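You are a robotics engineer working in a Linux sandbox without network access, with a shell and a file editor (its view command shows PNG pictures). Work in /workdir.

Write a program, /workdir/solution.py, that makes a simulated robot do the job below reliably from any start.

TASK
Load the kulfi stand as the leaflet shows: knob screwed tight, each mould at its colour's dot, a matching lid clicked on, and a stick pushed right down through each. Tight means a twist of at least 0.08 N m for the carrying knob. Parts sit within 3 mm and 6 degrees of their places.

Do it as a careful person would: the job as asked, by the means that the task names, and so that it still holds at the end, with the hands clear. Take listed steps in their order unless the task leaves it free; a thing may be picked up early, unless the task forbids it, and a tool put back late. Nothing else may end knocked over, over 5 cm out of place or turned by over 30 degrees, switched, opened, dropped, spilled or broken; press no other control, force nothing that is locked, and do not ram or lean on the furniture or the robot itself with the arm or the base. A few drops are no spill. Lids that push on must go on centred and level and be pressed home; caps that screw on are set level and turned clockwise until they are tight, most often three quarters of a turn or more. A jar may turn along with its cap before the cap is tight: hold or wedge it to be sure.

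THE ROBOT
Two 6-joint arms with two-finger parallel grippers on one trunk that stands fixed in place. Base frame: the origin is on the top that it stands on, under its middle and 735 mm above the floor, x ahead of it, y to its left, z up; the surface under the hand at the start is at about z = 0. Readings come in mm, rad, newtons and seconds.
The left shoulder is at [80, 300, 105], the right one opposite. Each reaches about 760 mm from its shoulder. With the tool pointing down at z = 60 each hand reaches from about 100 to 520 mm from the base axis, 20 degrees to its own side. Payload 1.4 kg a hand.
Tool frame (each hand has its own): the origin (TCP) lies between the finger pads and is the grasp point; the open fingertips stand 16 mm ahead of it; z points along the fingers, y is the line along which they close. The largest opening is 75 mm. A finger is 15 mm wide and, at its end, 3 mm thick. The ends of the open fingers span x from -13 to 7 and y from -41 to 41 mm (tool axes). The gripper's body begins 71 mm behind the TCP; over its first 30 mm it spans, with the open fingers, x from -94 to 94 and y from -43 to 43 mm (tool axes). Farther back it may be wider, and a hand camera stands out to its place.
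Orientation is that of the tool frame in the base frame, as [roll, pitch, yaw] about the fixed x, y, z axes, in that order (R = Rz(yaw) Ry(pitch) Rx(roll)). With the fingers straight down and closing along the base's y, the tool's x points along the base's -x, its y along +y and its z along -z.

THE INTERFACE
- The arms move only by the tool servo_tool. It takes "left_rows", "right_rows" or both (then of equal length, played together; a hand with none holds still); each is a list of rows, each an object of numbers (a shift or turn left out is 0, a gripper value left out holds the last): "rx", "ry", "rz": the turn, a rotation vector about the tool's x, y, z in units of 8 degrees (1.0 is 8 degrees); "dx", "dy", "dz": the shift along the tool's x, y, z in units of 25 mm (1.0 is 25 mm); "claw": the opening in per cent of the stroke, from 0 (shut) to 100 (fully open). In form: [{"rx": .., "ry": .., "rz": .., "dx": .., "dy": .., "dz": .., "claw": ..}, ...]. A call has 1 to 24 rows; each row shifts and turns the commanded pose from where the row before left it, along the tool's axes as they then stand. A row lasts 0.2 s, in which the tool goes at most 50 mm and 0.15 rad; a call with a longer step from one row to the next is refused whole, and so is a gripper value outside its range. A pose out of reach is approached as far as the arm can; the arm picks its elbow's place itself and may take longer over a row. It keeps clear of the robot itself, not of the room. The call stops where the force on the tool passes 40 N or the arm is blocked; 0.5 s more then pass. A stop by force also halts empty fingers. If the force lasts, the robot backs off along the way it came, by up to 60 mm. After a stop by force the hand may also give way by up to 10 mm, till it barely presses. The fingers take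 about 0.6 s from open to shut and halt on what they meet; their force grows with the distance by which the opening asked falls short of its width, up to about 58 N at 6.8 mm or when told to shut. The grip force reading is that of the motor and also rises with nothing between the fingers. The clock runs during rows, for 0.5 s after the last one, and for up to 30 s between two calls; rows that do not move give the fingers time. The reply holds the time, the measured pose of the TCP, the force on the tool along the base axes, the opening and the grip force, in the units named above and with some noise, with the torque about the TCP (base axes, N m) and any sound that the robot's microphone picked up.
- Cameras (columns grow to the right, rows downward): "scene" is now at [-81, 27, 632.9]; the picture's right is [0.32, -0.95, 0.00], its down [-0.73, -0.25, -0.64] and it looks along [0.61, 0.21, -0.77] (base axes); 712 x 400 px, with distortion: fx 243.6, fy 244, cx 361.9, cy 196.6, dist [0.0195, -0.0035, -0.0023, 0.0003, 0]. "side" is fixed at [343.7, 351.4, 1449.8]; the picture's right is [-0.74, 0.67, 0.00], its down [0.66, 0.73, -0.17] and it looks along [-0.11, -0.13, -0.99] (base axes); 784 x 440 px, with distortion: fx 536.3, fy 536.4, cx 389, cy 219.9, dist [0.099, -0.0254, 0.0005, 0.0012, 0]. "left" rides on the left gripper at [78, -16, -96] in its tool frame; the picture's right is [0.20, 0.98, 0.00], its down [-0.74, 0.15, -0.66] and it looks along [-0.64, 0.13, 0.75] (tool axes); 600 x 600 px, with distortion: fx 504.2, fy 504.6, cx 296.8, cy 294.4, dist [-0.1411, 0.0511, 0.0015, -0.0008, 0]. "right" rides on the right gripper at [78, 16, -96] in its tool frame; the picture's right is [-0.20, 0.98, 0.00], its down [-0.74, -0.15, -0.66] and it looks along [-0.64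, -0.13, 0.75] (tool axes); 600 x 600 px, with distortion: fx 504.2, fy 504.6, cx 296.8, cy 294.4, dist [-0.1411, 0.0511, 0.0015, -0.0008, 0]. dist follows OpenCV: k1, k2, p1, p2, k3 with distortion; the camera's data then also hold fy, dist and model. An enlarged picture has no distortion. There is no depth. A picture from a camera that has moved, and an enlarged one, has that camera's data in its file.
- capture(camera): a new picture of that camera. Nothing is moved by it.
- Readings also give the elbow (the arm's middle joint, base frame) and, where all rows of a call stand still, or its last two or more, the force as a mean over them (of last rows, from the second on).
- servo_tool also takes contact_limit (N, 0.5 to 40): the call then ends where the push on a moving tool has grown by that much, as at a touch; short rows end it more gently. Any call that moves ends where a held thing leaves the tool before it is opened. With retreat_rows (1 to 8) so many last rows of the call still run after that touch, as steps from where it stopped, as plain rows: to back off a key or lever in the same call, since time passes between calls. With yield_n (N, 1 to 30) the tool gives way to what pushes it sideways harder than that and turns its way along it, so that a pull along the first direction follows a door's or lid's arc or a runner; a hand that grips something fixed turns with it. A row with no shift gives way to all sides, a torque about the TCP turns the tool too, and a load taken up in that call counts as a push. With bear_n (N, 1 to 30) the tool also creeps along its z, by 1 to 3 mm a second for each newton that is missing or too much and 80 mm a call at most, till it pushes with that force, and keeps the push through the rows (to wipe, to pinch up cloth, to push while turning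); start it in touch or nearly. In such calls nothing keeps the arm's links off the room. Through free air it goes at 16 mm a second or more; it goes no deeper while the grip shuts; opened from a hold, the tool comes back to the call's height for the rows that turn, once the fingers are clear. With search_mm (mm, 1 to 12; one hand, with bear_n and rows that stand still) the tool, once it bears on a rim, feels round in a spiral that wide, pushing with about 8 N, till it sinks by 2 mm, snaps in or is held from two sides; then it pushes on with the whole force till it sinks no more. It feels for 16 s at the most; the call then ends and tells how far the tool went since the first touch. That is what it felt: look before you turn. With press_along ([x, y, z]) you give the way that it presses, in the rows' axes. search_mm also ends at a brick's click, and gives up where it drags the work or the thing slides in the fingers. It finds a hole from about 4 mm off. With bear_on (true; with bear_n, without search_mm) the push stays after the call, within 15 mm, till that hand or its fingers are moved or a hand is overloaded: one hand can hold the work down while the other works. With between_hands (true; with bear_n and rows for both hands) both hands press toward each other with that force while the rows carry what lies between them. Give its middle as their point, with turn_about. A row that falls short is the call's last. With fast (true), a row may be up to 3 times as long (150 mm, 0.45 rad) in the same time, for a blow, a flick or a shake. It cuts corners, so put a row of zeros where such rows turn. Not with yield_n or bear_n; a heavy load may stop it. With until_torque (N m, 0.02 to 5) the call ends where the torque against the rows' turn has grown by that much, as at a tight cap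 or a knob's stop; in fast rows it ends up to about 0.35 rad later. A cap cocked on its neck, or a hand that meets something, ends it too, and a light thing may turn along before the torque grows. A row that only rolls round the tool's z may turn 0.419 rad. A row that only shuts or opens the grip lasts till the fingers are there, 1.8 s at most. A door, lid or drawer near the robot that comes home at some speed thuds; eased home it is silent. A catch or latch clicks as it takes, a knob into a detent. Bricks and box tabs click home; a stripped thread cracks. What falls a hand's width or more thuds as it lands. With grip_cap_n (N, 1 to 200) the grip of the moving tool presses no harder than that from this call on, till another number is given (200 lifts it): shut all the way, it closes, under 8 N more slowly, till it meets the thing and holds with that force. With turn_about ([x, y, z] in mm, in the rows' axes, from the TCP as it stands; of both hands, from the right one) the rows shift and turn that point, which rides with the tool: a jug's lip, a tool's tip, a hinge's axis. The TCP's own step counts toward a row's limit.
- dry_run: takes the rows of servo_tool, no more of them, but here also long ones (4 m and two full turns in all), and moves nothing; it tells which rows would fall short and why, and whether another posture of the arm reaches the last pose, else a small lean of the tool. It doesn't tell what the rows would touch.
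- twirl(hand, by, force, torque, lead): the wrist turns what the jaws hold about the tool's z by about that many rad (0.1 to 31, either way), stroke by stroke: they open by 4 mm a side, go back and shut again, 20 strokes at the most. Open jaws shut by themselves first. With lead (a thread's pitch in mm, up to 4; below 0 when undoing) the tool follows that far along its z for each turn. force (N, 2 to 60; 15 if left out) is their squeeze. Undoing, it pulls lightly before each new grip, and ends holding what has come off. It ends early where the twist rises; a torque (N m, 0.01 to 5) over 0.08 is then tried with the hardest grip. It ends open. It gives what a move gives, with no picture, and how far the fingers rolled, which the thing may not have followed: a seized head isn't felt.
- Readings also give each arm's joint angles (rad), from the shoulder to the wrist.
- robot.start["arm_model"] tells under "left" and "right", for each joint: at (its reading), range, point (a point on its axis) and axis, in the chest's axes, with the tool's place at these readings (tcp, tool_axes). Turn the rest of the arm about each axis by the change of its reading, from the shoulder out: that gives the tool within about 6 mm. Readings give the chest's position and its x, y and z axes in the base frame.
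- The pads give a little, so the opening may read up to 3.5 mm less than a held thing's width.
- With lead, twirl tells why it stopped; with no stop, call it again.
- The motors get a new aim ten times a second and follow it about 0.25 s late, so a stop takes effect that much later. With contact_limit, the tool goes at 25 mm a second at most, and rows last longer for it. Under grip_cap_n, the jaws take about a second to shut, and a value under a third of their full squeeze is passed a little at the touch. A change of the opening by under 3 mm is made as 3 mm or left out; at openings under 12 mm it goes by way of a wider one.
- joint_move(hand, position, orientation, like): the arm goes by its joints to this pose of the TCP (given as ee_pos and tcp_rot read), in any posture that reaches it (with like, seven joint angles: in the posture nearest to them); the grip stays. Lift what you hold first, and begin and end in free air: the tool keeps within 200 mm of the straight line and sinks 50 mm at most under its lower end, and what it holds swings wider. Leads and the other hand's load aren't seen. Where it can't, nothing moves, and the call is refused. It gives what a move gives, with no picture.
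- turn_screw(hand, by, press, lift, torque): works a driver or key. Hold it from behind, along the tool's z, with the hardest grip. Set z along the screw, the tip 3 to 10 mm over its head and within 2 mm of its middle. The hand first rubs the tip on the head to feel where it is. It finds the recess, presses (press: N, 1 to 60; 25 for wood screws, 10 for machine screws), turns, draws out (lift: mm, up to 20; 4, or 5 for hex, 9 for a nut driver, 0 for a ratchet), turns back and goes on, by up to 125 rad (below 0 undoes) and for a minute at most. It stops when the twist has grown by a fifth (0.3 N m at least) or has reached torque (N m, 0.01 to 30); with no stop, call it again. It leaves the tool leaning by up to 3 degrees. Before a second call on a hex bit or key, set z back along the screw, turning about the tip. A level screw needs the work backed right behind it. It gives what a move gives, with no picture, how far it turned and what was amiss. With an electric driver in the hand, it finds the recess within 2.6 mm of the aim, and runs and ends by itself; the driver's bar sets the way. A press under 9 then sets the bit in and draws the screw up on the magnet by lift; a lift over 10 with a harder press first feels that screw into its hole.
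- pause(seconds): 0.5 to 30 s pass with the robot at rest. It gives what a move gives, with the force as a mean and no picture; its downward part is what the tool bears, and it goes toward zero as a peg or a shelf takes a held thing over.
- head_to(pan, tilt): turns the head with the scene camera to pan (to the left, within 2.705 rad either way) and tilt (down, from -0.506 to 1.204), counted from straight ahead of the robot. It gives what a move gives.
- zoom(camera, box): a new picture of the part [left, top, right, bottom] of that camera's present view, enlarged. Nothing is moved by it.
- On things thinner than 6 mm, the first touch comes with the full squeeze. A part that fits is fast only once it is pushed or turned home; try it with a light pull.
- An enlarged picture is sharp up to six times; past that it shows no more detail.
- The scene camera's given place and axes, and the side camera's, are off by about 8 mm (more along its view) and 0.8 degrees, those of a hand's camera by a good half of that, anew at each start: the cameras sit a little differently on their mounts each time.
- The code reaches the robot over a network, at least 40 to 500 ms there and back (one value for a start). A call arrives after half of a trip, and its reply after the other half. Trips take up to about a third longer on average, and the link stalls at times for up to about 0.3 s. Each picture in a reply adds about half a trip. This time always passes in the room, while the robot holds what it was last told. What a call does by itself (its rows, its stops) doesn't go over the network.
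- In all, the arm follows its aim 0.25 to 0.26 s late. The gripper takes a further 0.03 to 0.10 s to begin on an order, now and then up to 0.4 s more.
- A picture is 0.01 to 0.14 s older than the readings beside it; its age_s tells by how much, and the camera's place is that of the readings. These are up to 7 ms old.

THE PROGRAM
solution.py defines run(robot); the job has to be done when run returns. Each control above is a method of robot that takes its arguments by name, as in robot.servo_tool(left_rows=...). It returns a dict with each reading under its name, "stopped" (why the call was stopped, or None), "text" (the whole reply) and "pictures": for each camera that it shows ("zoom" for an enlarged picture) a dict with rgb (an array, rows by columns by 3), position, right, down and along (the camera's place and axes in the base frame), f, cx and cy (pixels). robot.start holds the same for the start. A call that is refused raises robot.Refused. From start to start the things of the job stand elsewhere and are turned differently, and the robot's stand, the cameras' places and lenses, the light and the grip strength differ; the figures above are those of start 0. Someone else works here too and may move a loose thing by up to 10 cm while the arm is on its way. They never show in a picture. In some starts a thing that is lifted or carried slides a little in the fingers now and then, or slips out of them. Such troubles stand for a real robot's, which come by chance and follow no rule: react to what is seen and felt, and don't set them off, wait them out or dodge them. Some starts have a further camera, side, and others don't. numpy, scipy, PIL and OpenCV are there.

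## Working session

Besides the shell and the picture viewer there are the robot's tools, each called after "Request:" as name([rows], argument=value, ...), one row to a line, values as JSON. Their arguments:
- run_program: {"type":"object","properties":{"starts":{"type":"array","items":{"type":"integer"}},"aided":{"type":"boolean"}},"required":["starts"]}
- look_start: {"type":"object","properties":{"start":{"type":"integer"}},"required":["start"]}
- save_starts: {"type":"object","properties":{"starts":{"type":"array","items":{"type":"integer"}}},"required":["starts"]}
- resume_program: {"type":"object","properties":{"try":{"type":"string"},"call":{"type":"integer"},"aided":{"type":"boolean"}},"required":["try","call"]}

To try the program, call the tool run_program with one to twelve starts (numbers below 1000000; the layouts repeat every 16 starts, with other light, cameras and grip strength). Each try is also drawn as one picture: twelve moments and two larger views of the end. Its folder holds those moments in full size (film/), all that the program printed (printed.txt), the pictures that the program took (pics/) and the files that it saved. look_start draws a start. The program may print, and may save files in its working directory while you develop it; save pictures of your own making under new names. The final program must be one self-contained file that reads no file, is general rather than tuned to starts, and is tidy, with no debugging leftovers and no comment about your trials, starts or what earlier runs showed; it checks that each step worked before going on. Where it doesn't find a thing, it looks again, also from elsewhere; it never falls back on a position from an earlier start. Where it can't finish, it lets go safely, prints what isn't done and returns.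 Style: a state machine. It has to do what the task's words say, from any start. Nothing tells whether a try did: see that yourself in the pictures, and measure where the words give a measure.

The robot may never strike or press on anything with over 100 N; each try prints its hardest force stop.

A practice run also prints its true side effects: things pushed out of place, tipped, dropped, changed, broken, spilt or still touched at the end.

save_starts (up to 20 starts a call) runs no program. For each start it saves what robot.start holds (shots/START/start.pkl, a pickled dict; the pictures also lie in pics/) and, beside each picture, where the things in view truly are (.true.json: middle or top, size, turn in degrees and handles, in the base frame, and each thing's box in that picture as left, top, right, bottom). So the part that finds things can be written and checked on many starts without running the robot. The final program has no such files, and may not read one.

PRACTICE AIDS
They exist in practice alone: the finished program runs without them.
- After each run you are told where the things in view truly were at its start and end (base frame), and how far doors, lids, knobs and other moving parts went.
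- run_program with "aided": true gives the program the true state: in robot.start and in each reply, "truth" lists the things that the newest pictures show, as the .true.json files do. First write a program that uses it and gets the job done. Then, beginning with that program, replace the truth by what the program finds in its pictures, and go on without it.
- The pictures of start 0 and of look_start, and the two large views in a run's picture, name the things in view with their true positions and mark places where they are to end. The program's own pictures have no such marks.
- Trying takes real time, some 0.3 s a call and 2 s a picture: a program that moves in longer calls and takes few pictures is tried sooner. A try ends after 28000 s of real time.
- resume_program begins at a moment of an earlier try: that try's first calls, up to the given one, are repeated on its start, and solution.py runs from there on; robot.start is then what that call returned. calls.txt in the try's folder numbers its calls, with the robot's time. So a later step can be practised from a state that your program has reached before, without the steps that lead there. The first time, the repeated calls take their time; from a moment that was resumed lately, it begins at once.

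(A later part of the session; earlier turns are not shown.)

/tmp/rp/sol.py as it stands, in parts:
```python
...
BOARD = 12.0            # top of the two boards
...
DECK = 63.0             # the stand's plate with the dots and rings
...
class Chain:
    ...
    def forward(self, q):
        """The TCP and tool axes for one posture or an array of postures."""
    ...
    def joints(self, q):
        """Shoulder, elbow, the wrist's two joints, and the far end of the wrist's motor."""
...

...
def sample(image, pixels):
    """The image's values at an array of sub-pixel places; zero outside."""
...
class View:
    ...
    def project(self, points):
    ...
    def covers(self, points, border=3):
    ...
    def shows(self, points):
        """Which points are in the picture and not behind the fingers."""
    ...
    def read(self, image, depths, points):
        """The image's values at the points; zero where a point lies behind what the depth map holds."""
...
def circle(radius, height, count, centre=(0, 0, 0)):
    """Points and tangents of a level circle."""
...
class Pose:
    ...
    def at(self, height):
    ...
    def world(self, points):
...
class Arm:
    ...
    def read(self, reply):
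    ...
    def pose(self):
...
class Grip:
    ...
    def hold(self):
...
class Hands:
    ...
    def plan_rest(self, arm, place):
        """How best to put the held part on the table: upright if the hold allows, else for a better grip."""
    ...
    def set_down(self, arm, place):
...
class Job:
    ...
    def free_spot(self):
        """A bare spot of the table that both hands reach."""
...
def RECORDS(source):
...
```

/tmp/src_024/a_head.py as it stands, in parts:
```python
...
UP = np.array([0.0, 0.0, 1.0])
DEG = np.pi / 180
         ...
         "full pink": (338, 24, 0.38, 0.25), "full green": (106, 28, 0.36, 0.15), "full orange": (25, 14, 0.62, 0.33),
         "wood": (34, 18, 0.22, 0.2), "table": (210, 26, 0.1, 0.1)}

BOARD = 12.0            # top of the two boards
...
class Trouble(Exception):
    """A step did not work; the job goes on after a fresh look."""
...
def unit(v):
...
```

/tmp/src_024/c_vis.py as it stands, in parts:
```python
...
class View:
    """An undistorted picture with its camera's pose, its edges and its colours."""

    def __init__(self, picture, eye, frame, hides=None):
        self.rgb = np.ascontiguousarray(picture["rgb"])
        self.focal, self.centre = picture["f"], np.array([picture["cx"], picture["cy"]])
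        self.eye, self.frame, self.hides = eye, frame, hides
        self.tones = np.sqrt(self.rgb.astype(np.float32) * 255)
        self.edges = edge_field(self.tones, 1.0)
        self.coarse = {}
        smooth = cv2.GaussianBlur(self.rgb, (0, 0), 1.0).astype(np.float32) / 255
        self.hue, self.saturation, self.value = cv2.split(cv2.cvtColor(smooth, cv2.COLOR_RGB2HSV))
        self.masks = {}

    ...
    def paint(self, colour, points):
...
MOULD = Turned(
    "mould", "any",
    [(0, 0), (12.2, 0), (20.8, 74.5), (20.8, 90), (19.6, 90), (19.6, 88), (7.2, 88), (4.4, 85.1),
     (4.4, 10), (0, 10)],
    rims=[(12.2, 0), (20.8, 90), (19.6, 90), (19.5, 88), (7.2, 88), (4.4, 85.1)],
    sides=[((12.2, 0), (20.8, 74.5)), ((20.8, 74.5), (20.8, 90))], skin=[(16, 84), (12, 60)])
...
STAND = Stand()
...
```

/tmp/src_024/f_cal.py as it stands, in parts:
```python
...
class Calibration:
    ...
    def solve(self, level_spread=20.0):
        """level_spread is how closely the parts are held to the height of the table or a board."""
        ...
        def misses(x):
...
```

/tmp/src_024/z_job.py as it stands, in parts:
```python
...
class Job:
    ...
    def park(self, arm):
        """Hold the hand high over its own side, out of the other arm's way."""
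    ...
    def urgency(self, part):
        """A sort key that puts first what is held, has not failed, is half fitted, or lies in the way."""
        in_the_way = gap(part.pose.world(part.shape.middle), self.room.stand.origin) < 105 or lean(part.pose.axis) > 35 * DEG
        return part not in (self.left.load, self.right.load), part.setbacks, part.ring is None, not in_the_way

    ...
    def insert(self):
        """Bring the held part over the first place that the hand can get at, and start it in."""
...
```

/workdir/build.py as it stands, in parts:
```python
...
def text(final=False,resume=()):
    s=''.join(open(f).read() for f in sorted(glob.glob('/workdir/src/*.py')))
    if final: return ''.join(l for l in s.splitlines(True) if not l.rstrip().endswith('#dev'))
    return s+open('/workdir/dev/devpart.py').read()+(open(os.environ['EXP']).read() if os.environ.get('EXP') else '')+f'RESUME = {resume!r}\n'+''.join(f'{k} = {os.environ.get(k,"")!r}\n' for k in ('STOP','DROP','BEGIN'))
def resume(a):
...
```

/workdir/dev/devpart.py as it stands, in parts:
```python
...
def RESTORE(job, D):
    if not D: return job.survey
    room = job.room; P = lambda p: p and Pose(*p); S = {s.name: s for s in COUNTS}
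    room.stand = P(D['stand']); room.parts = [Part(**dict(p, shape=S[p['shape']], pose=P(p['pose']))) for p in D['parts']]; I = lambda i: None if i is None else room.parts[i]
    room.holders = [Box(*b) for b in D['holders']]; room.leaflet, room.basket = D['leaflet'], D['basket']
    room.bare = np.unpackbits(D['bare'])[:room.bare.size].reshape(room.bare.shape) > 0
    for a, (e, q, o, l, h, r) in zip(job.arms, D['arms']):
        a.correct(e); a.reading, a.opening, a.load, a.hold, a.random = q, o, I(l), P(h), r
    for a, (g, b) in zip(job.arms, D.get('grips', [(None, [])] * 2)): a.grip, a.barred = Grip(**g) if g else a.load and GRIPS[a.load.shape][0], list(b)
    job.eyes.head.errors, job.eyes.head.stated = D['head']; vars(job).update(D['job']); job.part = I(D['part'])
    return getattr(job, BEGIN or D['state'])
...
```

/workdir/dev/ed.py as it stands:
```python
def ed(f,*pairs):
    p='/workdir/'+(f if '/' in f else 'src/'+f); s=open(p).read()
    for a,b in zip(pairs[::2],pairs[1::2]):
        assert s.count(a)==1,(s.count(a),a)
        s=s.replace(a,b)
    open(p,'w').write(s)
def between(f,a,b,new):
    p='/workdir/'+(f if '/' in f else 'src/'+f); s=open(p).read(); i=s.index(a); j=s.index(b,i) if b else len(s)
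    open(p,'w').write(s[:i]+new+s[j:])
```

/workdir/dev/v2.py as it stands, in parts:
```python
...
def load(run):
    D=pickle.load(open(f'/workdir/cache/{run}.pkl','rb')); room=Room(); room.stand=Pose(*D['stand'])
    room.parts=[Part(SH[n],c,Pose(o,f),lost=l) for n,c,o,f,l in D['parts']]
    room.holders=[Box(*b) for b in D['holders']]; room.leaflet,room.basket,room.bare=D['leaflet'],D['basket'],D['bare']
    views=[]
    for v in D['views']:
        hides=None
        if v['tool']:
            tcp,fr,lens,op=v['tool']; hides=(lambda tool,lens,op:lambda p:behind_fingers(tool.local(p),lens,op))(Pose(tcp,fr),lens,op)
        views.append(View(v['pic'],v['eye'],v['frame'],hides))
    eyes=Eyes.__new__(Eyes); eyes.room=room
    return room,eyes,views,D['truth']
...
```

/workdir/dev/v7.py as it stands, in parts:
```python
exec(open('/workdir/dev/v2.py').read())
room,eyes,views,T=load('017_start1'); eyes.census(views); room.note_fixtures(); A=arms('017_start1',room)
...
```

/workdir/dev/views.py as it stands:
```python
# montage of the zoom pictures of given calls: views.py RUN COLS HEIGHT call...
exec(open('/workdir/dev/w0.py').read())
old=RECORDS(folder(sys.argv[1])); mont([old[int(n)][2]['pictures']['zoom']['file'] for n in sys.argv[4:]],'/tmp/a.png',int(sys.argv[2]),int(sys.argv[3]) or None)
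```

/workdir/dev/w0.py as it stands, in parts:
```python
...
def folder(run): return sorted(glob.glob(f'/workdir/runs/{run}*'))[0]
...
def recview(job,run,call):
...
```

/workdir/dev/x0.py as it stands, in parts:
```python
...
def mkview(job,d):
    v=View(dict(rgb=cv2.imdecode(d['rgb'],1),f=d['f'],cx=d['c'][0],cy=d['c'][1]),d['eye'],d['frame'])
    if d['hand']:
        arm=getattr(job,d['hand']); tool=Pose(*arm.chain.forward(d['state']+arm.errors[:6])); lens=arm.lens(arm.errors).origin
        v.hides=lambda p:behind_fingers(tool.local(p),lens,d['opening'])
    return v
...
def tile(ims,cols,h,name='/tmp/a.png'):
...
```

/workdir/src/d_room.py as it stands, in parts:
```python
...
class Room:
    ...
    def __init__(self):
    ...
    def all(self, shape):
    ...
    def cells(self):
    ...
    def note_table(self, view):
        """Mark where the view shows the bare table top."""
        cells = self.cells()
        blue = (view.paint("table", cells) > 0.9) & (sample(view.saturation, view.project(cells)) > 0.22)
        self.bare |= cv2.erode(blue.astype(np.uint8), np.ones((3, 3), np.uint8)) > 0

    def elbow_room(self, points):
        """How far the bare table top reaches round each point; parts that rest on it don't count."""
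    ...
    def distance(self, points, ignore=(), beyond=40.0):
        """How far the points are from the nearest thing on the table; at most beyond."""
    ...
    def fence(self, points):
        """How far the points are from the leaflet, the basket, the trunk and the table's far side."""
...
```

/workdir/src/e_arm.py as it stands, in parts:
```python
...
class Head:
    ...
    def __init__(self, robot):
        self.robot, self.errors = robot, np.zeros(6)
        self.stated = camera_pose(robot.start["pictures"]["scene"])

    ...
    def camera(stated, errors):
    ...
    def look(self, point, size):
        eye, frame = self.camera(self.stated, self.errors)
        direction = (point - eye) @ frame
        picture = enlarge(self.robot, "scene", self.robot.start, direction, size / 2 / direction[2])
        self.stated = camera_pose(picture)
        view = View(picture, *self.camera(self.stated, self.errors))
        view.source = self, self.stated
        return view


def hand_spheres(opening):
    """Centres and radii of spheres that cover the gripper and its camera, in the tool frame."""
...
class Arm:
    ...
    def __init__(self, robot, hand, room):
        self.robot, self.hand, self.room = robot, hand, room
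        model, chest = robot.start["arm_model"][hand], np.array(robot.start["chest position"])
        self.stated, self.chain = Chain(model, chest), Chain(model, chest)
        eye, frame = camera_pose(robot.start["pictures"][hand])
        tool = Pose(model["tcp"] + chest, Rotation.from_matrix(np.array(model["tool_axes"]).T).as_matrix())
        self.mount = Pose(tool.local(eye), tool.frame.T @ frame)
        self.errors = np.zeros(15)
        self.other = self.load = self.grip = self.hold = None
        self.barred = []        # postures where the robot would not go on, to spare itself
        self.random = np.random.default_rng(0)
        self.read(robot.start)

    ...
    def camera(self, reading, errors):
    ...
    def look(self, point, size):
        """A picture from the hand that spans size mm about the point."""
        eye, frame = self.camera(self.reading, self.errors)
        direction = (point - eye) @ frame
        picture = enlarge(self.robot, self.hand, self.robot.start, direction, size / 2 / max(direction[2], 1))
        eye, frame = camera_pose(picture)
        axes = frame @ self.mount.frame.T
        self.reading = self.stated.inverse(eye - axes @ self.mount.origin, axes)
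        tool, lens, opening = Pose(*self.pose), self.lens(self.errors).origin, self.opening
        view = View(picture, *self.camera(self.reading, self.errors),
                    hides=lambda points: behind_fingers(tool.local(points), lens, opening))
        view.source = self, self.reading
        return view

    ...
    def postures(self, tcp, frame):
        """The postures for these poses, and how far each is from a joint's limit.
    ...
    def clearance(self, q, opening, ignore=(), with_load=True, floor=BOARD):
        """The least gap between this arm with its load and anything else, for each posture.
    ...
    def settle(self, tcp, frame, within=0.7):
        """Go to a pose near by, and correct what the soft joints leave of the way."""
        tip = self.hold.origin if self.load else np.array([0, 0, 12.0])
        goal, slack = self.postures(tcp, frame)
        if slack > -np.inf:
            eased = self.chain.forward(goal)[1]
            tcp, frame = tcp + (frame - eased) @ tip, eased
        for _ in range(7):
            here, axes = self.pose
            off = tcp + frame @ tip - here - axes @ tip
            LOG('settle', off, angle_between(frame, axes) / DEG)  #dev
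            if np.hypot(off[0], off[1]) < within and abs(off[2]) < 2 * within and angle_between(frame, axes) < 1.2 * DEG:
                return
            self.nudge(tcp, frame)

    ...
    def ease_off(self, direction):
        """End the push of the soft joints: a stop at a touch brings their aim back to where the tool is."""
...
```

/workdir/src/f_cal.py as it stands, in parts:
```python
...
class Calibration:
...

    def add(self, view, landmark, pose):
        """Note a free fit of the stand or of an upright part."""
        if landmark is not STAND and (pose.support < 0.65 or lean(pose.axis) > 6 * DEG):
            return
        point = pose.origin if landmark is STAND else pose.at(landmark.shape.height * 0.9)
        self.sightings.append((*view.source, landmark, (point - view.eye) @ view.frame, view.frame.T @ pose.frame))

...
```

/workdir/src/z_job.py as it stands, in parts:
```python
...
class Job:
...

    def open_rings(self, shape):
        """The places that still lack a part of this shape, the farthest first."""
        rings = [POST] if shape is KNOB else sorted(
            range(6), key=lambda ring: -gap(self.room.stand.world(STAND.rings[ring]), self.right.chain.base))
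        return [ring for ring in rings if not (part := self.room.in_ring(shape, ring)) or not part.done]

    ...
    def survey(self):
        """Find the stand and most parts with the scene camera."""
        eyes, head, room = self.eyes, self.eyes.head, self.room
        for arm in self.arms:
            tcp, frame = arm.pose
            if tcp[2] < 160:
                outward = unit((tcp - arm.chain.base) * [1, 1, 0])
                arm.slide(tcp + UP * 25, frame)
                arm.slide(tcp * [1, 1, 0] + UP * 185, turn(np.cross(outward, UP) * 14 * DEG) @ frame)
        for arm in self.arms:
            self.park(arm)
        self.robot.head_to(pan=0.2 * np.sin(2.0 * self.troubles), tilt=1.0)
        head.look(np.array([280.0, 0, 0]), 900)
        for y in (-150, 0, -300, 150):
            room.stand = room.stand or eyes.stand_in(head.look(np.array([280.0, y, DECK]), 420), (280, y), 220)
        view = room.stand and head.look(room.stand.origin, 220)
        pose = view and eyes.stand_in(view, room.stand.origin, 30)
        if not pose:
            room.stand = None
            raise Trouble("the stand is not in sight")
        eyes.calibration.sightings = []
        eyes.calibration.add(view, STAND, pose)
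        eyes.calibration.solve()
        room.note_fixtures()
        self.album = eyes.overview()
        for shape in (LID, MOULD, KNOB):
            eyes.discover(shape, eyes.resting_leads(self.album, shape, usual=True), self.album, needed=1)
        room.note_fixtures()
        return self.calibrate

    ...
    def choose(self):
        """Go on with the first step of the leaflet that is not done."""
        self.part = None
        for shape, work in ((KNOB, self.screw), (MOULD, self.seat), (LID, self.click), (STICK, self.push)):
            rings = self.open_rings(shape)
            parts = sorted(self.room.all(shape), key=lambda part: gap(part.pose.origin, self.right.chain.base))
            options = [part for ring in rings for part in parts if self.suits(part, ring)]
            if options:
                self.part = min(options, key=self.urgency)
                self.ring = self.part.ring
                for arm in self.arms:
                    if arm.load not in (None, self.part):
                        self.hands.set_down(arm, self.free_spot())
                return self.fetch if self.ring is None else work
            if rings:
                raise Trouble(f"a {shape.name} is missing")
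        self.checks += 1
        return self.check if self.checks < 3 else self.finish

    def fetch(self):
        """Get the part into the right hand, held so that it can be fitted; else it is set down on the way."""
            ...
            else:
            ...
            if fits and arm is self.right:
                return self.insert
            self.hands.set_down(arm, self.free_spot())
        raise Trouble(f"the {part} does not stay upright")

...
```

```bash
cd /workdir && grep -E "TROUBLE|STATE (fetch|search|insert)|plan_|truth.*mould'|hold|thud|left the" runs/025_start22/log.txt | grep -v "lid" | cut -c1-170 | sed -n 1,90p
```

```text
77|141 STATE search
107|254 STATE fetch
107|254 plan_grip knob cost 49.94 (19.5, 0, 0, 17)
119|276 hold [-0.35  0.22 -1.9 ] [  0.07   1.07 -57.29]
119|276 STATE insert
122|281 hold [-0.35  0.28 -2.  ] [  0.22   1.08 -57.29]
123|281 hold [-0.39 -0.25 -1.54] [  0.22   1.09 -57.28]
125|284 hold [-0.39 -0.26 -1.53] [  0.19   1.13 -57.28]
127|286 hold [-0.54 -0.29 -1.36] [  0.13   1.18 -57.28]
129|288 hold [-0.42 -0.26 -1.5 ] [  0.13   1.17 -57.28]
131|290 hold [-0.47 -0.27 -1.46] [  0.15   1.18 -57.28]
133|292 hold [ 0.34  0.01 -1.74] [  0.     1.03 -57.29]
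136|313 hold [-0.22  0.47 -4.53] [ -3.55   0.78 -57.18]
252|635 STATE fetch
254|641 plan_grip pink mould cost 2.34 (81, 0, 20, 16)
265|657 hold [-2.17  0.07  0.31] [-18.98   0.04 -54.06]
265|657 plan_rest 0 10.44
267|664 hold [-2.22  1.11  0.26] [-18.76  -0.15 -54.14]
279|681 TROUBLE the pink mould is not seen where it was
288|702 STATE search
299|735 STATE fetch
300|747 plan_grip pink mould cost 9.96 (81, 0, 20, 16)
311|763 hold [-3.69  0.56 -0.32] [-18.98   0.07 -54.06]
311|763 plan_rest 0 16.09
315|776 hold [-3.54  1.1  -0.57] [-18.87  -0.02 -54.1 ]
328|799 plan_grip pink mould cost 13.46 (81, 0, 20, 16)
338|817 hold [-2.85  0.06 -1.35] [-18.84   0.37 -54.11]
338|817 STATE insert
341|823 hold [-2.8   0.12 -0.96] [-18.78   0.62 -54.13]
343|825 hold [-3.34 -0.34 -1.06] [-18.63   0.52 -54.18]
345|827 hold [-3.27 -0.36 -1.12] [-18.6    0.47 -54.19]
347|831 hold [-2.47  0.09 -2.09] [-19.05   0.55 -54.03]
354|842 STATE fetch
355|846 plan_grip green mould cost 2.56 (81, 0, 20, 16)
365|862 hold [-3.62  0.13 -0.41] [-19.12   0.37 -54.01]
365|862 plan_rest 0 16.45
369|872 hold [-3.4   0.6  -0.96] [-19.26   0.42 -53.96]
382|895 plan_grip green mould cost 13.29 (81, 0, 20, 16)
392|912 hold [-4.17  0.02 -1.52] [-18.92   0.79 -54.08]
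392|912 STATE insert
395|917 hold [-3.59  0.28 -1.93] [-18.79   0.83 -54.12]
397|919 hold [-4.21 -0.31 -1.99] [-18.63   0.91 -54.17]
399|921 hold [-4.28 -0.35 -1.94] [-18.67   0.93 -54.16]
401|923 hold [-4.09 -0.24 -2.16] [-18.55   0.95 -54.2 ]
403|927 hold [-3.61  0.36 -1.93] [-19.26   0.6  -53.96]
408|935 STATE fetch
410|942 plan_grip orange mould cost 10.17 (81, 0, 20, 16)
420|958 hold [-3.3   0.   -0.39] [-18.93   0.59 -54.08]
420|958 plan_rest 0 21.15
420|958 TROUBLE the left arm finds no free way
423|968 hold [-3.57  0.13  0.15] [-18.91   0.8  -54.08]
431|984 STATE fetch
439|1010 TROUBLE the orange mould could not be set down properly
449|1036 STATE search
558|1311 STATE fetch
558|1311 plan_grip orange mould cost 12.82 (81, 0, 20, 16)
567|1328 hold [-3.03 -0.06 -0.43] [-19.98  -0.71 -53.69]
567|1328 plan_rest 0 24.23
567|1328 TROUBLE the left arm finds no free way
570|1336 hold [-3.3   0.29 -1.52] [-19.65  -0.69 -53.82]
578|1351 STATE search
602|1416 STATE fetch
602|1416 TROUBLE the left arm finds no free way
605|1427 hold [-3.82  0.17  0.47] [-19.52  -0.76 -53.86]
614|1446 STATE fetch
623|1471 TROUBLE the orange mould could not be set down properly
633|1498 STATE search
645|1530 STATE fetch
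647|1543 plan_grip green mould cost 2.98 (81, 0, 20, 16)
656|1557 hold [-3.17  0.15 -1.2 ] [-18.97   0.62 -54.06]
656|1557 plan_rest 0 16.25
660|1569 hold [-3.79  0.48 -1.69] [-31.12  -3.09 -48.01]
672|1589 TROUBLE the green mould is not seen where it was
681|1610 STATE search
693|1639 STATE fetch
693|1639 plan_grip pink mould cost 664.54 (81, 0, -90, 16)
697|1650 plan_grip pink mould cost 854.43 (81, 7, -90, 16)
708|1667 hold [0.4  0.05 7.2 ] [57.29  0.43 -0.42]
714|1684 TROUBLE the pink mould could not be set down properly
723|1706 STATE search
734|1738 STATE fetch
735|1747 plan_grip green mould cost 16.87 (81, 0, 20, 16)
738|1753 TROUBLE the green mould is not seen where it was
747|1774 STATE search
760|1806 STATE fetch
760|1806 plan_grip orange mould cost 963.36 (81, 7, -105, 16)
763|1816 TROUBLE the orange mould is not seen where it was
773|1841 STATE search
902|2169 STATE fetch
903|2174 plan_grip green mould cost 958.14 (18, 7, -75, 16)
```

```bash
cd /workdir && awk -F'|' '$1>=265 && $1<=280' runs/025_start22/log.txt | cut -c1-230; python3 dev/views.py 025_start22 4 400 265 267 279 672
```

```text
265|657 see pink mould True sup 0.61 [237.99 427.65  60.99] lean 1.72 d [ 0.79  0.9  -0.58]
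265|657 hold [-2.17  0.07  0.31] [-18.98   0.04 -54.06]
265|657 plan_rest 0 10.44
266|664    servo l 24  [211.1, 6.9, 100.9] F [2.4, -5.9, 2.1] T [0.17, -0.01, 0.08] o 41.0 31.0  
267|664 see pink mould True sup 0.68 [212.89   4.86  19.53] lean 0.51 d [1.1  0.43 0.07]
267|664 hold [-2.22  1.11  0.26] [-18.76  -0.15 -54.14]
267|664 settle [ -3.62  -5.88 -13.73] 0.71
268|666    servo l 3  [209.6, 1.1, 93.6] F [0.0, -0.5, 4.1] T [0.22, 0.04, 0.02] o 41.0 31.3  
268|666 settle [-0.99  1.25 -6.12] 0.25
269|668    servo l 1  [209.9, 0.3, 93.5] F [0.7, -1.1, 9.5] T [0.24, 0.12, -0.01] o 41.4 31.4  
269|668 settle [-2.26  3.83 -6.11] 1.42
270|669    servo l 1  [210.6, 0.2, 93.0] F [0.9, -1.1, 10.7] T [0.21, 0.08, 0.0] o 41.0 30.8  
270|669 settle [-3.05  4.06 -5.61] 1.54
271|670    servo l 1  [210.2, -0.1, 92.8] F [-1.8, 3.1, 7.9] T [0.14, -0.01, -0.04] o 41.0 31.1  
271|670 settle [-2.46  4.19 -5.39] 1.36
272|671    servo l 1  [209.8, -0.6, 92.7] F [-1.9, 5.7, 9.3] T [0.07, 0.0, -0.03] o 41.0 31.0  
272|671 settle [-1.89  4.13 -5.26] 0.98
273|672    servo l 1  [211.0, 0.1, 92.4] F [-2.5, 5.4, 11.2] T [0.11, -0.03, -0.01] o 41.0 31.1  
273|672 settle [-3.1   3.71 -4.97] 1.14
274|674    servo l 1  [210.8, -0.4, 92.1] F [-2.0, 3.5, 18.4] T [0.25, -0.08, -0.02] o 41.0 31.5  
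275|675    servo l 4 {'contact_limit': 22} [219.3, -18.4, 90.5] F [0.9, 0.3, 15.0] T [0.22, 0.09, -0.02] o 41.4 31.8  
276|677    servo l 4 {'contact_limit': 0.5} [226.1, -28.2, 90.6] F [0.0, -0.1, -1.1] T [-0.18, -0.05, 0.0] o 41.4 30.9 stopped in row 3 (left hand): the force on the tool changed by as much stopped in row 3 (left hand): the force 
277|678    servo l 1  [224.7, -25.9, 89.3] F [1.3, -0.2, -0.1] T [-0.06, -0.03, -0.01] o 54.4 0.0  
278|681    servo l 9 {'contact_limit': 22} [223.2, -24.0, 124.0] F [0.0, -0.5, -1.3] T [-0.03, -0.04, -0.01] o 54.4 0.1  
279|681 see pink mould False sup 0.16 [234.39 -42.21  -0.75] lean 2.47 d [-0.18 -1.15 -0.79]
279|681 TROUBLE the pink mould is not seen where it was
279|681 STATE recover
280|686    servo l 15 {'contact_limit': 22} [224.2, -23.1, 193.5] F [0.0, -1.5, 0.8] T [-0.09, -0.05, 0.01] o 54.4 0.0  
```

View /tmp/a.png

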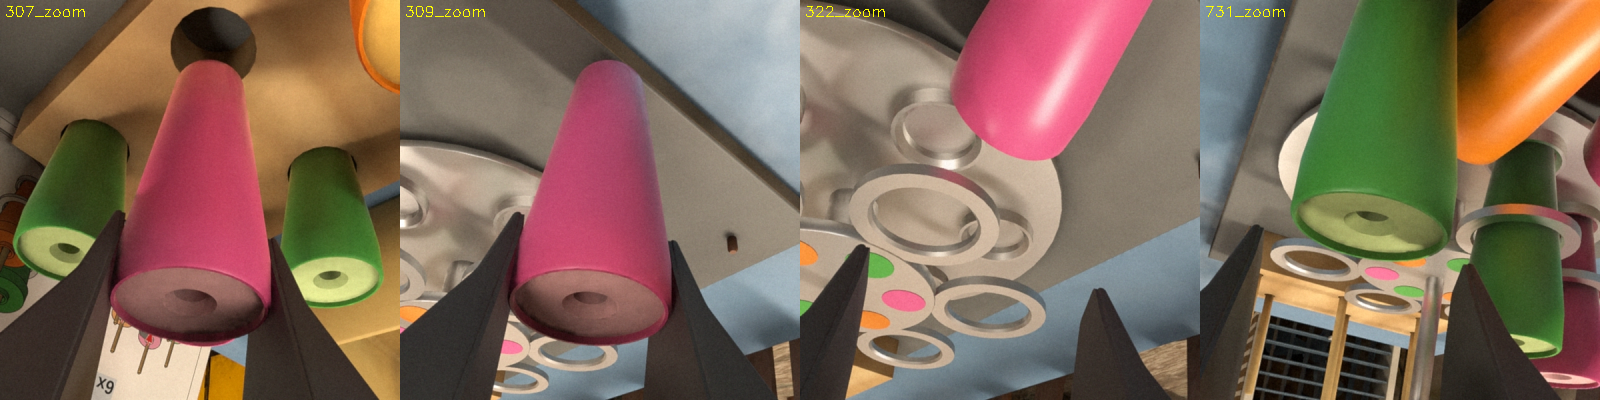

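```bash
cd /workdir && cat > /tmp/t.py <<'EOF'
exec(open('/workdir/dev/x0.py').read())
ims=[]
for run,call in (('025_start22',252),('022_start6',78),('025_start25',None),('021_start2',802)):
    call=call or sorted(int(os.path.basename(f)[:-4]) for f in glob.glob(folder(run)+'/snaps/*'))[6]
    job=at(run,call); room=job.room; im=np.dstack([room.bare*200]*3).astype(np.uint8); s=job.free_spot(); print(run,s,room.elbow_room(s[None]),room.stand.origin)
    P=lambda p:tuple(((p[:2]-room.CORNER)/2).astype(int)[::-1].tolist())
    cv2.circle(im,P(s),4,(0,0,255),-1); cv2.circle(im,P(room.stand.origin),47,(0,255,0),1)
    for p in room.parts: cv2.circle(im,P(p.pose.origin),int(p.shape.radius/2),(255,0,0),1)
    ims.append(im[::-1,::-1])
R=RECORDS(folder('025_start22')); zs=[n for n in R if R[n][0]=='zoom' and R[n][1]['camera']=='scene'][:8]
ims+=[cv2.imread(R[n][2]['pictures']['zoom']['file']) for n in zs[4:6]]
tile(ims,2,330)
EOF
python3 /tmp/t.py
```

```text
025_start22 [210.   0.   0.] [0.] [ 229.55 -140.96   63.17]
022_start6 [150.  80.   0.] [60.] [ 229.56 -141.67   63.  ]
025_start25 [160.  20.   0.] [55.54] [ 280.57 -193.03   63.  ]
021_start2 [180.  90.   0.] [43.18] [ 280.65 -181.48   63.38]
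```

View /tmp/a.png

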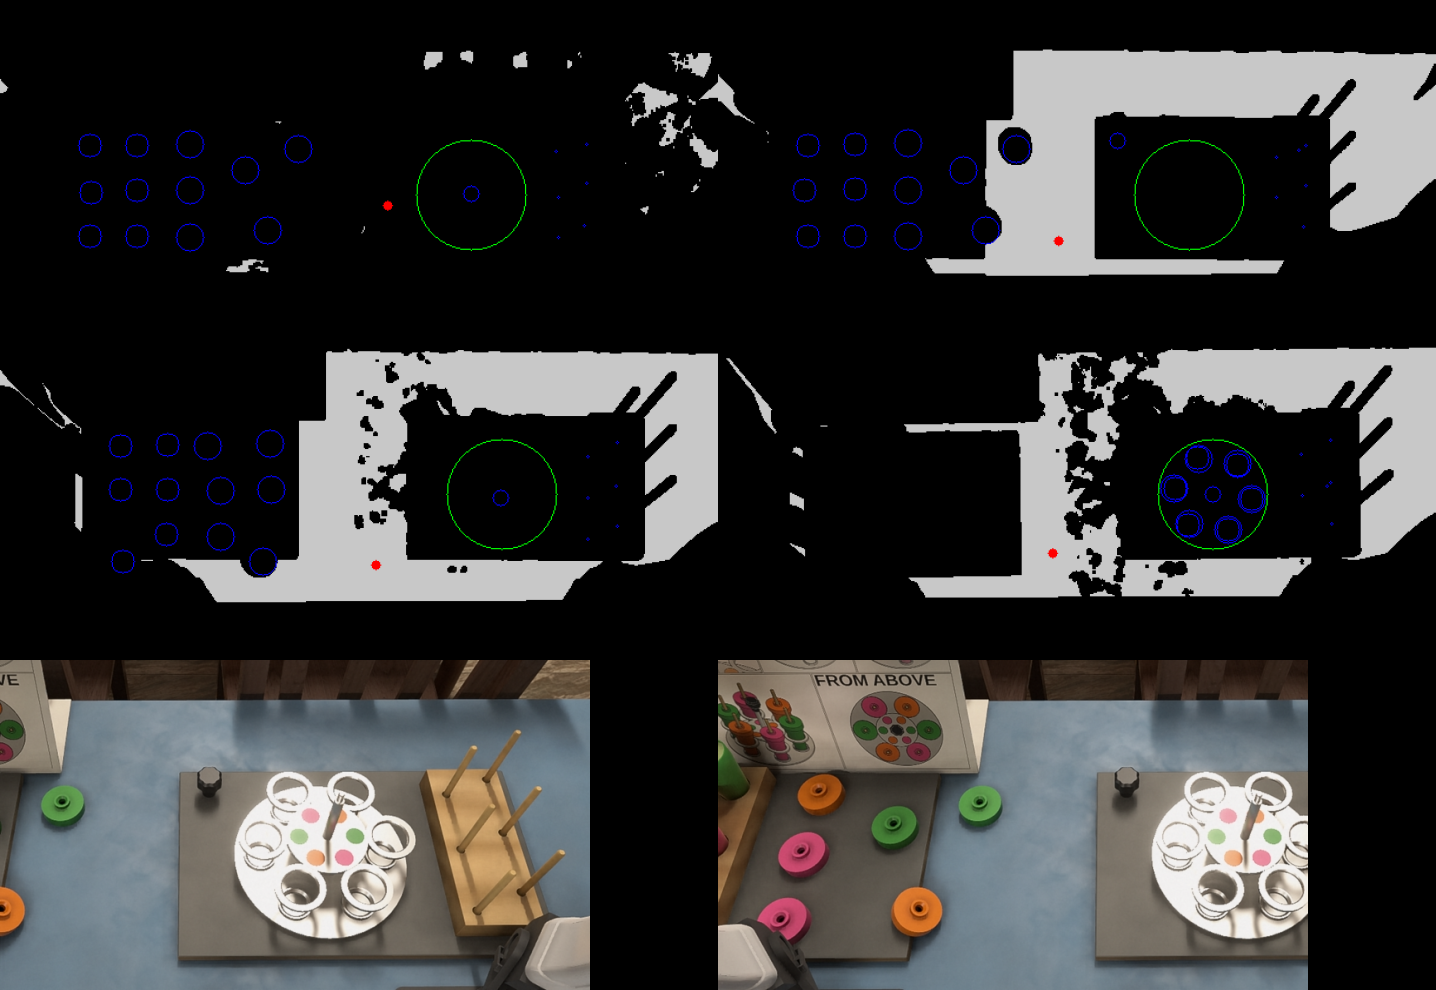

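```bash
cd /workdir && ls runs | tr '\n' ' '; cat > /tmp/t.py <<'EOF'
exec(open('/workdir/dev/x0.py').read())
for run in ('019_start9','021_start2','021_start4','022_start6','022_start11','025_start22','025_start25'):
    calls=sorted(int(os.path.basename(f)[:-4]) for f in glob.glob(folder(run)+'/snaps/*'))
    call=next(c for c in calls if c>70); job=at(run,call); room=job.room; R=RECORDS(folder(run)); out={}
    for n in R:
        if n<32 and n>7 and R[n][0]=='zoom':
            v=recview(job,run,n); P=room.stand.world(circle(104,BOARD-DECK,90)[0]); P=P[v.shows(P)]
            c=sample(v.rgb.astype(np.float32),v.project(P))+1
            if len(c)>15: out.setdefault(R[n][1]['camera'],[]).append(np.median(c/c[:,1:2],0)[[0,2]].round(2).tolist()+[len(c)])
            if R[n][1]['camera']=='scene':
                T=np.array([[x,room.stand.origin[1]+y,0] for x in range(130,400,10) for y in range(200,290,10)]); T=T[v.covers(T)]
                if len(T)>200: c=sample(v.rgb.astype(np.float32),v.project(T))+1; out['table']=np.percentile((c[:,2]-c[:,0])/(c[:,2]+c[:,0]),[15,50,85]).round(2)
    print(run,{k:(np.round(np.median(v,0),2).tolist(),np.round(np.ptp(v,0),2).tolist()[:2]) if k!='table' else v for k,v in out.items()})
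EOF
python3 /tmp/t.py 2>&1 | sed 's/np.float..//g'
```

```text
002_start8 003_start2 004_start2 005_start15 005_start2 005_start7 006_start9 007_start1 008_start1 009_start1 009_start12 009_start7 010_start2 011_start2 012_start2 012_start9 013_start2 014_start2 015_start2 015_start9 016_start2 016_start9 017_start0 017_start1 017_start10 017_start13 017_start14 017_start3 017_start5 017_start8 018_start2 018_start9 019_start9 020_start9 021_start2 021_start4 022_start11 022_start6 023_start6 024_start22 024_start25 025_start22 025_start25 019_start9 {}
021_start2 {'scene': ([1.02, 0.94, 90.0], [0.01, 0.01]), 'table': array([0.12, 0.13, 0.14]), 'right': ([1.03, 0.95, 51.0], [0.01, 0.01]), 'left': ([1.09, 0.93, 52.0], [0.0, 0.0])}
021_start4 {'scene': ([0.98, 0.94, 90.0], [0.0, 0.01]), 'table': array([0.14, 0.15, 0.15]), 'right': ([1.03, 0.94, 52.5], [0.01, 0.02]), 'left': ([1.0, 0.95, 54.0], [0.0, 0.0])}
022_start6 {'scene': ([0.98, 1.02, 90.0], [0.0, 0.02]), 'table': array([0.17, 0.18, 0.19]), 'right': ([1.02, 1.0, 54.5], [0.01, 0.03])}
022_start11 {'scene': ([1.05, 0.97, 90.0], [0.01, 0.0]), 'table': array([0.11, 0.12, 0.13]), 'right': ([1.02, 1.0, 55.0], [0.01, 0.03]), 'left': ([1.03, 0.94, 56.0], [0.0, 0.0])}
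025_start22 {'scene': ([1.07, 0.91, 90.0], [0.01, 0.01]), 'table': array([0.08, 0.09, 0.1 ]), 'right': ([1.03, 0.93, 51.5], [0.02, 0.01]), 'left': ([1.08, 0.88, 51.0], [0.0, 0.0])}
025_start25 {'scene': ([1.01, 0.97, 90.0], [0.0, 0.01]), 'table': array([0.13, 0.14, 0.15]), 'right': ([0.97, 0.98, 53.5], [0.01, 0.03]), 'left': ([1.0, 0.93, 55.0], [0.01, 0.0])}
```

```bash
cd /workdir && cat > /tmp/e1.py <<'EOF'
import sys; sys.path.insert(0,'/workdir/dev')
from ed import *
ed('a_head.py','"table": (210, 26, 0.1, 0.1)}\n','"table": (210, 30, 0.06, 0.1)}\nGREY = np.array([1.02, 1.0, 0.96])      # the boards\' colour, by which the cameras are balanced\n')
ed('c_vis.py','def __init__(self, picture, eye, frame, hides=None):','def __init__(self, picture, eye, frame, balance, hides=None):',
'''        self.hue, self.saturation, self.value = cv2.split(''','''        smooth *= balance ** (1 - smooth.min(2, keepdims=True) ** 4)
        self.hue, self.saturation, self.value = cv2.split(''')
ed('d_room.py','''        cells = self.cells()
        blue = (view.paint("table", cells) > 0.9) & (sample(view.saturation, view.project(cells)) > 0.22)
''','''        blue = view.paint("table", self.cells()) > 0.6
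''')
ed('e_arm.py','self.robot, self.errors = robot, np.zeros(6)','self.robot, self.errors, self.balance = robot, np.zeros(6), np.ones(3)',
'View(picture, *self.camera(self.stated, self.errors))','View(picture, *self.camera(self.stated, self.errors), self.balance)',
'        self.errors = np.zeros(15)\n','        self.errors, self.balance = np.zeros(15), np.ones(3)\n',
'View(picture, *self.camera(self.reading, self.errors),\n','View(picture, *self.camera(self.reading, self.errors), self.balance,\n',
'''        for _ in range(7):
            here, axes = self.pose
            off = tcp + frame @ tip - here - axes @ tip
''','''        misses = []
        for _ in range(7):
            here, axes = self.pose
            off = tcp + frame @ tip - here - axes @ tip
            misses.append(np.linalg.norm(off))
            if len(misses) > 2 and misses[-1] > max(4, 0.7 * misses[-3]):
                self.ease_off(unit(off))
                raise Trouble(f"something is in the way of the {self.hand} hand")
''')
ed('f_cal.py','''    def add(self, view, landmark, pose):''','''    def add_stand(self, view, pose):
        """Note a fit of the stand, and the camera's colour cast on the board round it."""
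        self.add(view, STAND, pose)
        board = pose.world(circle(104, BOARD - DECK, 90)[0])
        colours = sample(view.rgb, view.project(board[view.shows(board)])) + 1.0
        if len(colours) > 30:
            view.source[0].balance = GREY / np.median(colours / colours[:, 1:2], 0)

    def add(self, view, landmark, pose):''')
ed('z_job.py','''        eyes.calibration.add(view, STAND, pose)
        eyes.calibration.solve()''','''        eyes.calibration.add_stand(view, pose)
        eyes.calibration.solve()''','eyes.calibration.add(view, STAND, pose)','eyes.calibration.add_stand(view, pose)',
'''    def open_rings(self''','''    def put_aside(self, arm):
        self.park(arm.other)
        self.hands.set_down(arm, self.free_spot())

    def open_rings(self''',
'''                        self.hands.set_down(arm, self.free_spot())
''','''                        self.put_aside(arm)
''','''                return self.insert
            self.hands.set_down(arm, self.free_spot())
''','''                return self.insert
            self.put_aside(arm)
''','''            hands.set_down(arm, self.free_spot())
            raise''','''            self.put_aside(arm)
            raise''')
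ed('dev/devpart.py',"grips=[","balance=[c.balance for c in job.eyes.calibration.cameras], grips=[","    job.eyes.head.errors, job.eyes.head.stated = D['head'];","    for c, b in zip(job.eyes.calibration.cameras, D.get('balance', ())): c.balance = b\n    job.eyes.head.errors, job.eyes.head.stated = D['head'];")
ed('dev/x0.py',"d['eye'],d['frame'])","d['eye'],d['frame'],np.ones(3))")
ed('dev/v2.py',"v['eye'],v['frame'],hides)","v['eye'],v['frame'],np.ones(3),hides)")
EOF
python3 /tmp/e1.py; cat > /tmp/t.py <<'EOF'
exec(open('/workdir/dev/x0.py').read())
job=at('025_start22',420); arm=job.left; room=job.room
place=np.array([210.,0,0]); tgt,goal=job.hands.plan_rest(arm,place)
print(arm.posture/DEG,goal/DEG,arm.pose[0],arm.clearance(np.array([arm.posture,goal]),arm.opening),arm.load.pose.origin,[(b.low,b.high) for b in room.holders],room.leaflet,room.basket)
def parts(q):
    c,r=hand_spheres(arm.opening); c,r=np.vstack([c,arm.mount.origin+[7,0,-9]]),np.r_[r,22]; tcp,f=arm.chain.forward(q); H=tcp+c@f.T; L=tcp+arm.hold.world(MOULD.hull)@f.T
    sh,el=arm.chain.joints(q)[:2]; out=[round((room.distance(H,[arm.load],66.)-r).min()),round(room.distance(L,[arm.load],66.).min()),round((room.fence(H)-r).min())]
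    for ce in (arm.chain.base+40*UP,sh,(2*sh+el)/3,(sh+2*el)/3):
        d=np.linalg.norm(H-ce,axis=1)-50-r; out.append((round(d.min()),int(d.argmin()-len(r))))
    return out
print(parts(arm.posture))
for dz in (10,20,40,60,80):
    q,s=arm.postures(arm.pose[0]+UP*dz,arm.pose[1]); print(dz,s,parts(q),arm.clearance(q[None],arm.opening))
print([(str(p),p.pose.origin.round()) for p in room.all(MOULD)])
EOF
python3 /tmp/t.py 2>&1 | sed 's/np.float..//g'
```

```text
[ 47.08 -29.7   32.03 -18.46   9.37  23.96] [-62.98   5.45  14.5  -38.96  -3.37 -11.48] [163.83 427.43 142.01] [ 19.16 -14.61] [162.98 430.15  62.72] [(array([126.62, 393.9 ,   0.  ]), array([346.14, 540.6 ,  42.  ])), (array([ 133.62, -361.42,    0.  ]), array([ 338.73, -261.33,   42.  ]))] (354.40019474876175, 144.6301151144388) 577.597207413764
[32, 20, 99, (124, -1), (60, -1), (42, -1), (82, -1)]
10 0.26253142593033607 [32, 30, 104, (133, -1), (69, -1), (44, -1), (79, -1)] [24.]
20 0.22670443270581064 [32, 38, 104, (139, -141), (77, -1), (48, -1), (76, -1)] [24.]
40 0.15549958021675692 [32, 41, 113, (151, -141), (95, -1), (56, -1), (70, -1)] [24.]
60 0.08427668294847006 [32, 43, 121, (165, -141), (109, -141), (66, -1), (67, -1)] [24.]
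80 -0.003538634549428543 [32, 45, 128, (179, -141), (121, -141), (77, -1), (64, -1)] [24.]
[('green mould', array([232., -75.,  19.])), ('pink mould', array([210.,  49.,  31.])), ('pink mould', array([ 291., -107.,   18.])), ('green mould', array([234., 506.,  12.])), ('orange mould', array([163., 430.,  63.])), ('orange mould', array([160., 507.,  13.]))]
```

```bash
cd /workdir && python3 - <<'EOF'
import sys; sys.path.insert(0,'/workdir/dev')
from ed import *
ed('z_job.py','part.setbacks, part.ring is None','part.setbacks // 2, part.ring is None')
EOF
grep -E "TROUBLE|STATE (search|check)" runs/025_start25/log.txt | cut -c1-100 | head -24; n=$(grep "knob did not" runs/025_start25/log.txt | cut -d'|' -f1); awk -F'|' -v n=$n '$1>=n-13 && $1<=n' runs/025_start25/log.txt | grep -v "sup 0.[0-4]" | cut -c1-250; awk -F'|' '$1>=131 && $1<=137' runs/025_start22/log.txt | grep -v "sup 0.[0-4]" | cut -c1-330
```

```text
74|99 STATE search
104|168 TROUBLE the knob did not go in
109|175 STATE check
261|511 TROUBLE the left arm comes too near the robot itself
265|521 STATE check
1119|1600 TROUBLE the stick did not go in
1124|1606 STATE check
1137|1631 TROUBLE the stick could not be set down properly
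1141|1642 STATE check
1147|1649 STATE search
1179|1714 TROUBLE the pink lid is not home
1181|1717 STATE check
1206|1748 TROUBLE the green lid is not home
1209|1754 STATE check
1235|1787 TROUBLE the pink lid is not home
1237|1790 STATE check
1278|1840 TROUBLE the pink lid is not home
1280|1843 STATE check
1305|1877 TROUBLE the pink lid is not home
1307|1880 STATE check
1333|1915 TROUBLE the green lid is not home
1336|1921 STATE check
1360|1952 TROUBLE the green lid is not home
1363|1958 STATE check
91|139    servo r 8 {'contact_limit': 22} [371.5, -69.8, 31.3] F [2.6, 1.5, 1.4] T [-0.05, 0.02, 0.01] o 46.1 0.1  
92|139 see knob True sup 0.86 [370.56 -70.21  13.28] lean 0.2 d [0.44 0.61 0.51]
92|139 take off [ 0.46 -0.65  0.32]
92|139 settle [ 0.01 -0.81 -0.32] 0.23
93|141    servo r 1 {'grip_cap_n': 30} [370.5, -69.4, 29.0] F [2.7, 1.6, 2.4] T [-0.07, 0.0, 0.03] o 27.8 27.1  
94|143    servo r 8 {'contact_limit': 22} [370.3, -70.2, 55.8] F [-0.2, -0.6, -1.2] T [-0.01, -0.03, -0.01] o 27.8 27.6  
95|143 see knob True sup 0.89 [369.96 -70.96  40.63] lean 2.73 d [0.6  0.24 2.93]
95|143 hold [-0.16 -0.04 -2.62] [ -0.8    2.66 -57.23]
95|143 STATE insert
96|146    servo r 9  [311.7, -161.3, 174.8] F [9.1, 2.8, 4.5] T [0.03, 0.13, 0.11] o 27.8 27.4  
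97|147    servo r 3  [281.9, -189.8, 164.7] F [-0.3, 2.2, -1.4] T [0.03, -0.07, 0.0] o 27.8 27.5  
98|147 see knob True sup 0.79 [ 280.8  -192.67  147.94] lean 0.14 d [ 0.55  0.21 -0.08]
98|147 hold [-0.67  0.23 -2.52] [ -0.68   2.71 -57.23]
98|147 settle [-0.73 -0.42 -2.25] 0.22
99|147 see register yaw -0.19 sup 0.78 [0.62 0.66 0.02] lean 0.0 d [ 0.   -0.25 -0.  ]
99|147 see knob True sup 0.68 [ 281.12 -192.77  147.38] lean 0.16 d [ 0.31 -0.09 -0.56]
99|147 hold [-0.7  -0.31 -1.81] [ -0.72   2.78 -57.22]
99|147 centre [ 0.61 -0.05 17.08] 0.16
100|149    servo r 4 {'contact_limit': 22} [279.4, -190.8, 157.4] F [6.6, 3.1, 7.9] T [-0.19, 0.07, -0.07] o 27.8 27.9  
101|149 see knob True sup 0.75 [ 278.2  -194.15  140.93] lean 0.62 d [-0.18 -0.13  1.07]
101|149 hold [-0.56 -0.4  -2.9 ] [ -0.75   2.72 -57.23]
101|149 entered [-2.61  0.22 10.63]
102|167    servo r 8 {'bear_n': 10, 'press_along': [0.016949245929539426, -0.05704735380417319, 0.998227590525508], 'search_mm': 4} [279.7, -191.0, 156.4] F [-2.2, -1.4, 11.2] T [0.09, -0.18, -0.06] o 27.7 27.2  the right tool went since the first to
103|168    servo r 4 {'contact_limit': 0.5} [276.3, -189.6, 159.3] F [1.0, -0.4, 1.1] T [0.04, 0.11, 0.01] o 27.7 26.8 stopped in row 2 (right hand): the force on the tool changed by as muc stopped in row 2 (right hand): the force on the tool changed
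104|168 see knob True sup 0.75 [ 275.18 -191.4   142.36] lean 4.33 d [ 0.03  0.61 -0.02]
104|168 hold [-0.43  0.21 -2.8 ] [  1.16   2.89 -57.21]
104|168 entered [-3.85  4.11 12.06]
104|168 TROUBLE the knob did not go in
104|168 STATE recover
131|290 see register yaw 0.05 sup 0.78 [-0.44  0.03  0.06] lean 0.0 d [-0.32  0.22  0.06]
131|290 see knob True sup 0.8 [ 230.62 -139.89  144.36] lean 0.07 d [-0.25  0.26  0.05]
131|290 hold [-0.47 -0.27 -1.46] [  0.15   1.18 -57.28]
131|290 centre [ 0.06  0.89 13.52] 0.07
132|292    servo r 3 {'contact_limit': 22} [228.1, -123.8, 157.9] F [-1.6, 0.8, 1.8] T [-0.1, 0.09, -0.1] o 27.7 26.3  
133|292 see knob True sup 0.89 [ 231.61 -140.29  139.45] lean 0.41 d [-0.78 -0.38  0.28]
133|292 hold [ 0.34  0.01 -1.74] [  0.     1.03 -57.29]
133|292 entered [0.71 0.04 8.6 ]
134|311    servo r 8 {'bear_n': 10, 'press_along': [0.005104457028903212, -0.01886034480343282, 0.99980909773433], 'search_mm': 4} [227.5, -122.6, 151.9] F [1.2, -1.7, 14.3] T [-0.13, 0.26, -0.01] o 27.4 29.8  the right tool went since the first touch: [0.1, 0.1, -2.5]
135|313    servo r 4 {'contact_limit': 0.5} [228.0, -123.6, 153.3] F [0.4, 0.2, 1.4] T [-0.05, 0.01, -0.01] o 27.4 29.1 stopped in row 2 (right hand): the force on the tool changed by as muc stopped in row 2 (right hand): the force on the tool changed by as much as was asked; the commanded pose now lies on the row's line, as far
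136|313 see knob True sup 0.94 [ 231.15 -139.77  136.5 ] lean 0.32 d [-0.13  0.46  2.83]
136|313 hold [-0.22  0.47 -4.53] [ -3.55   0.78 -57.18]
136|313 entered [0.58 0.72 5.65]
136|313 STATE choose
136|313 STATE screw
137|320    servo r 16 {'until_torque': 0.2} [231.8, -127.2, 155.8] F [-0.9, -0.5, -1.1] T [-0.04, 0.0, 0.09] o 27.4 29.3  
137|320 stroke 97.32 97.81
```

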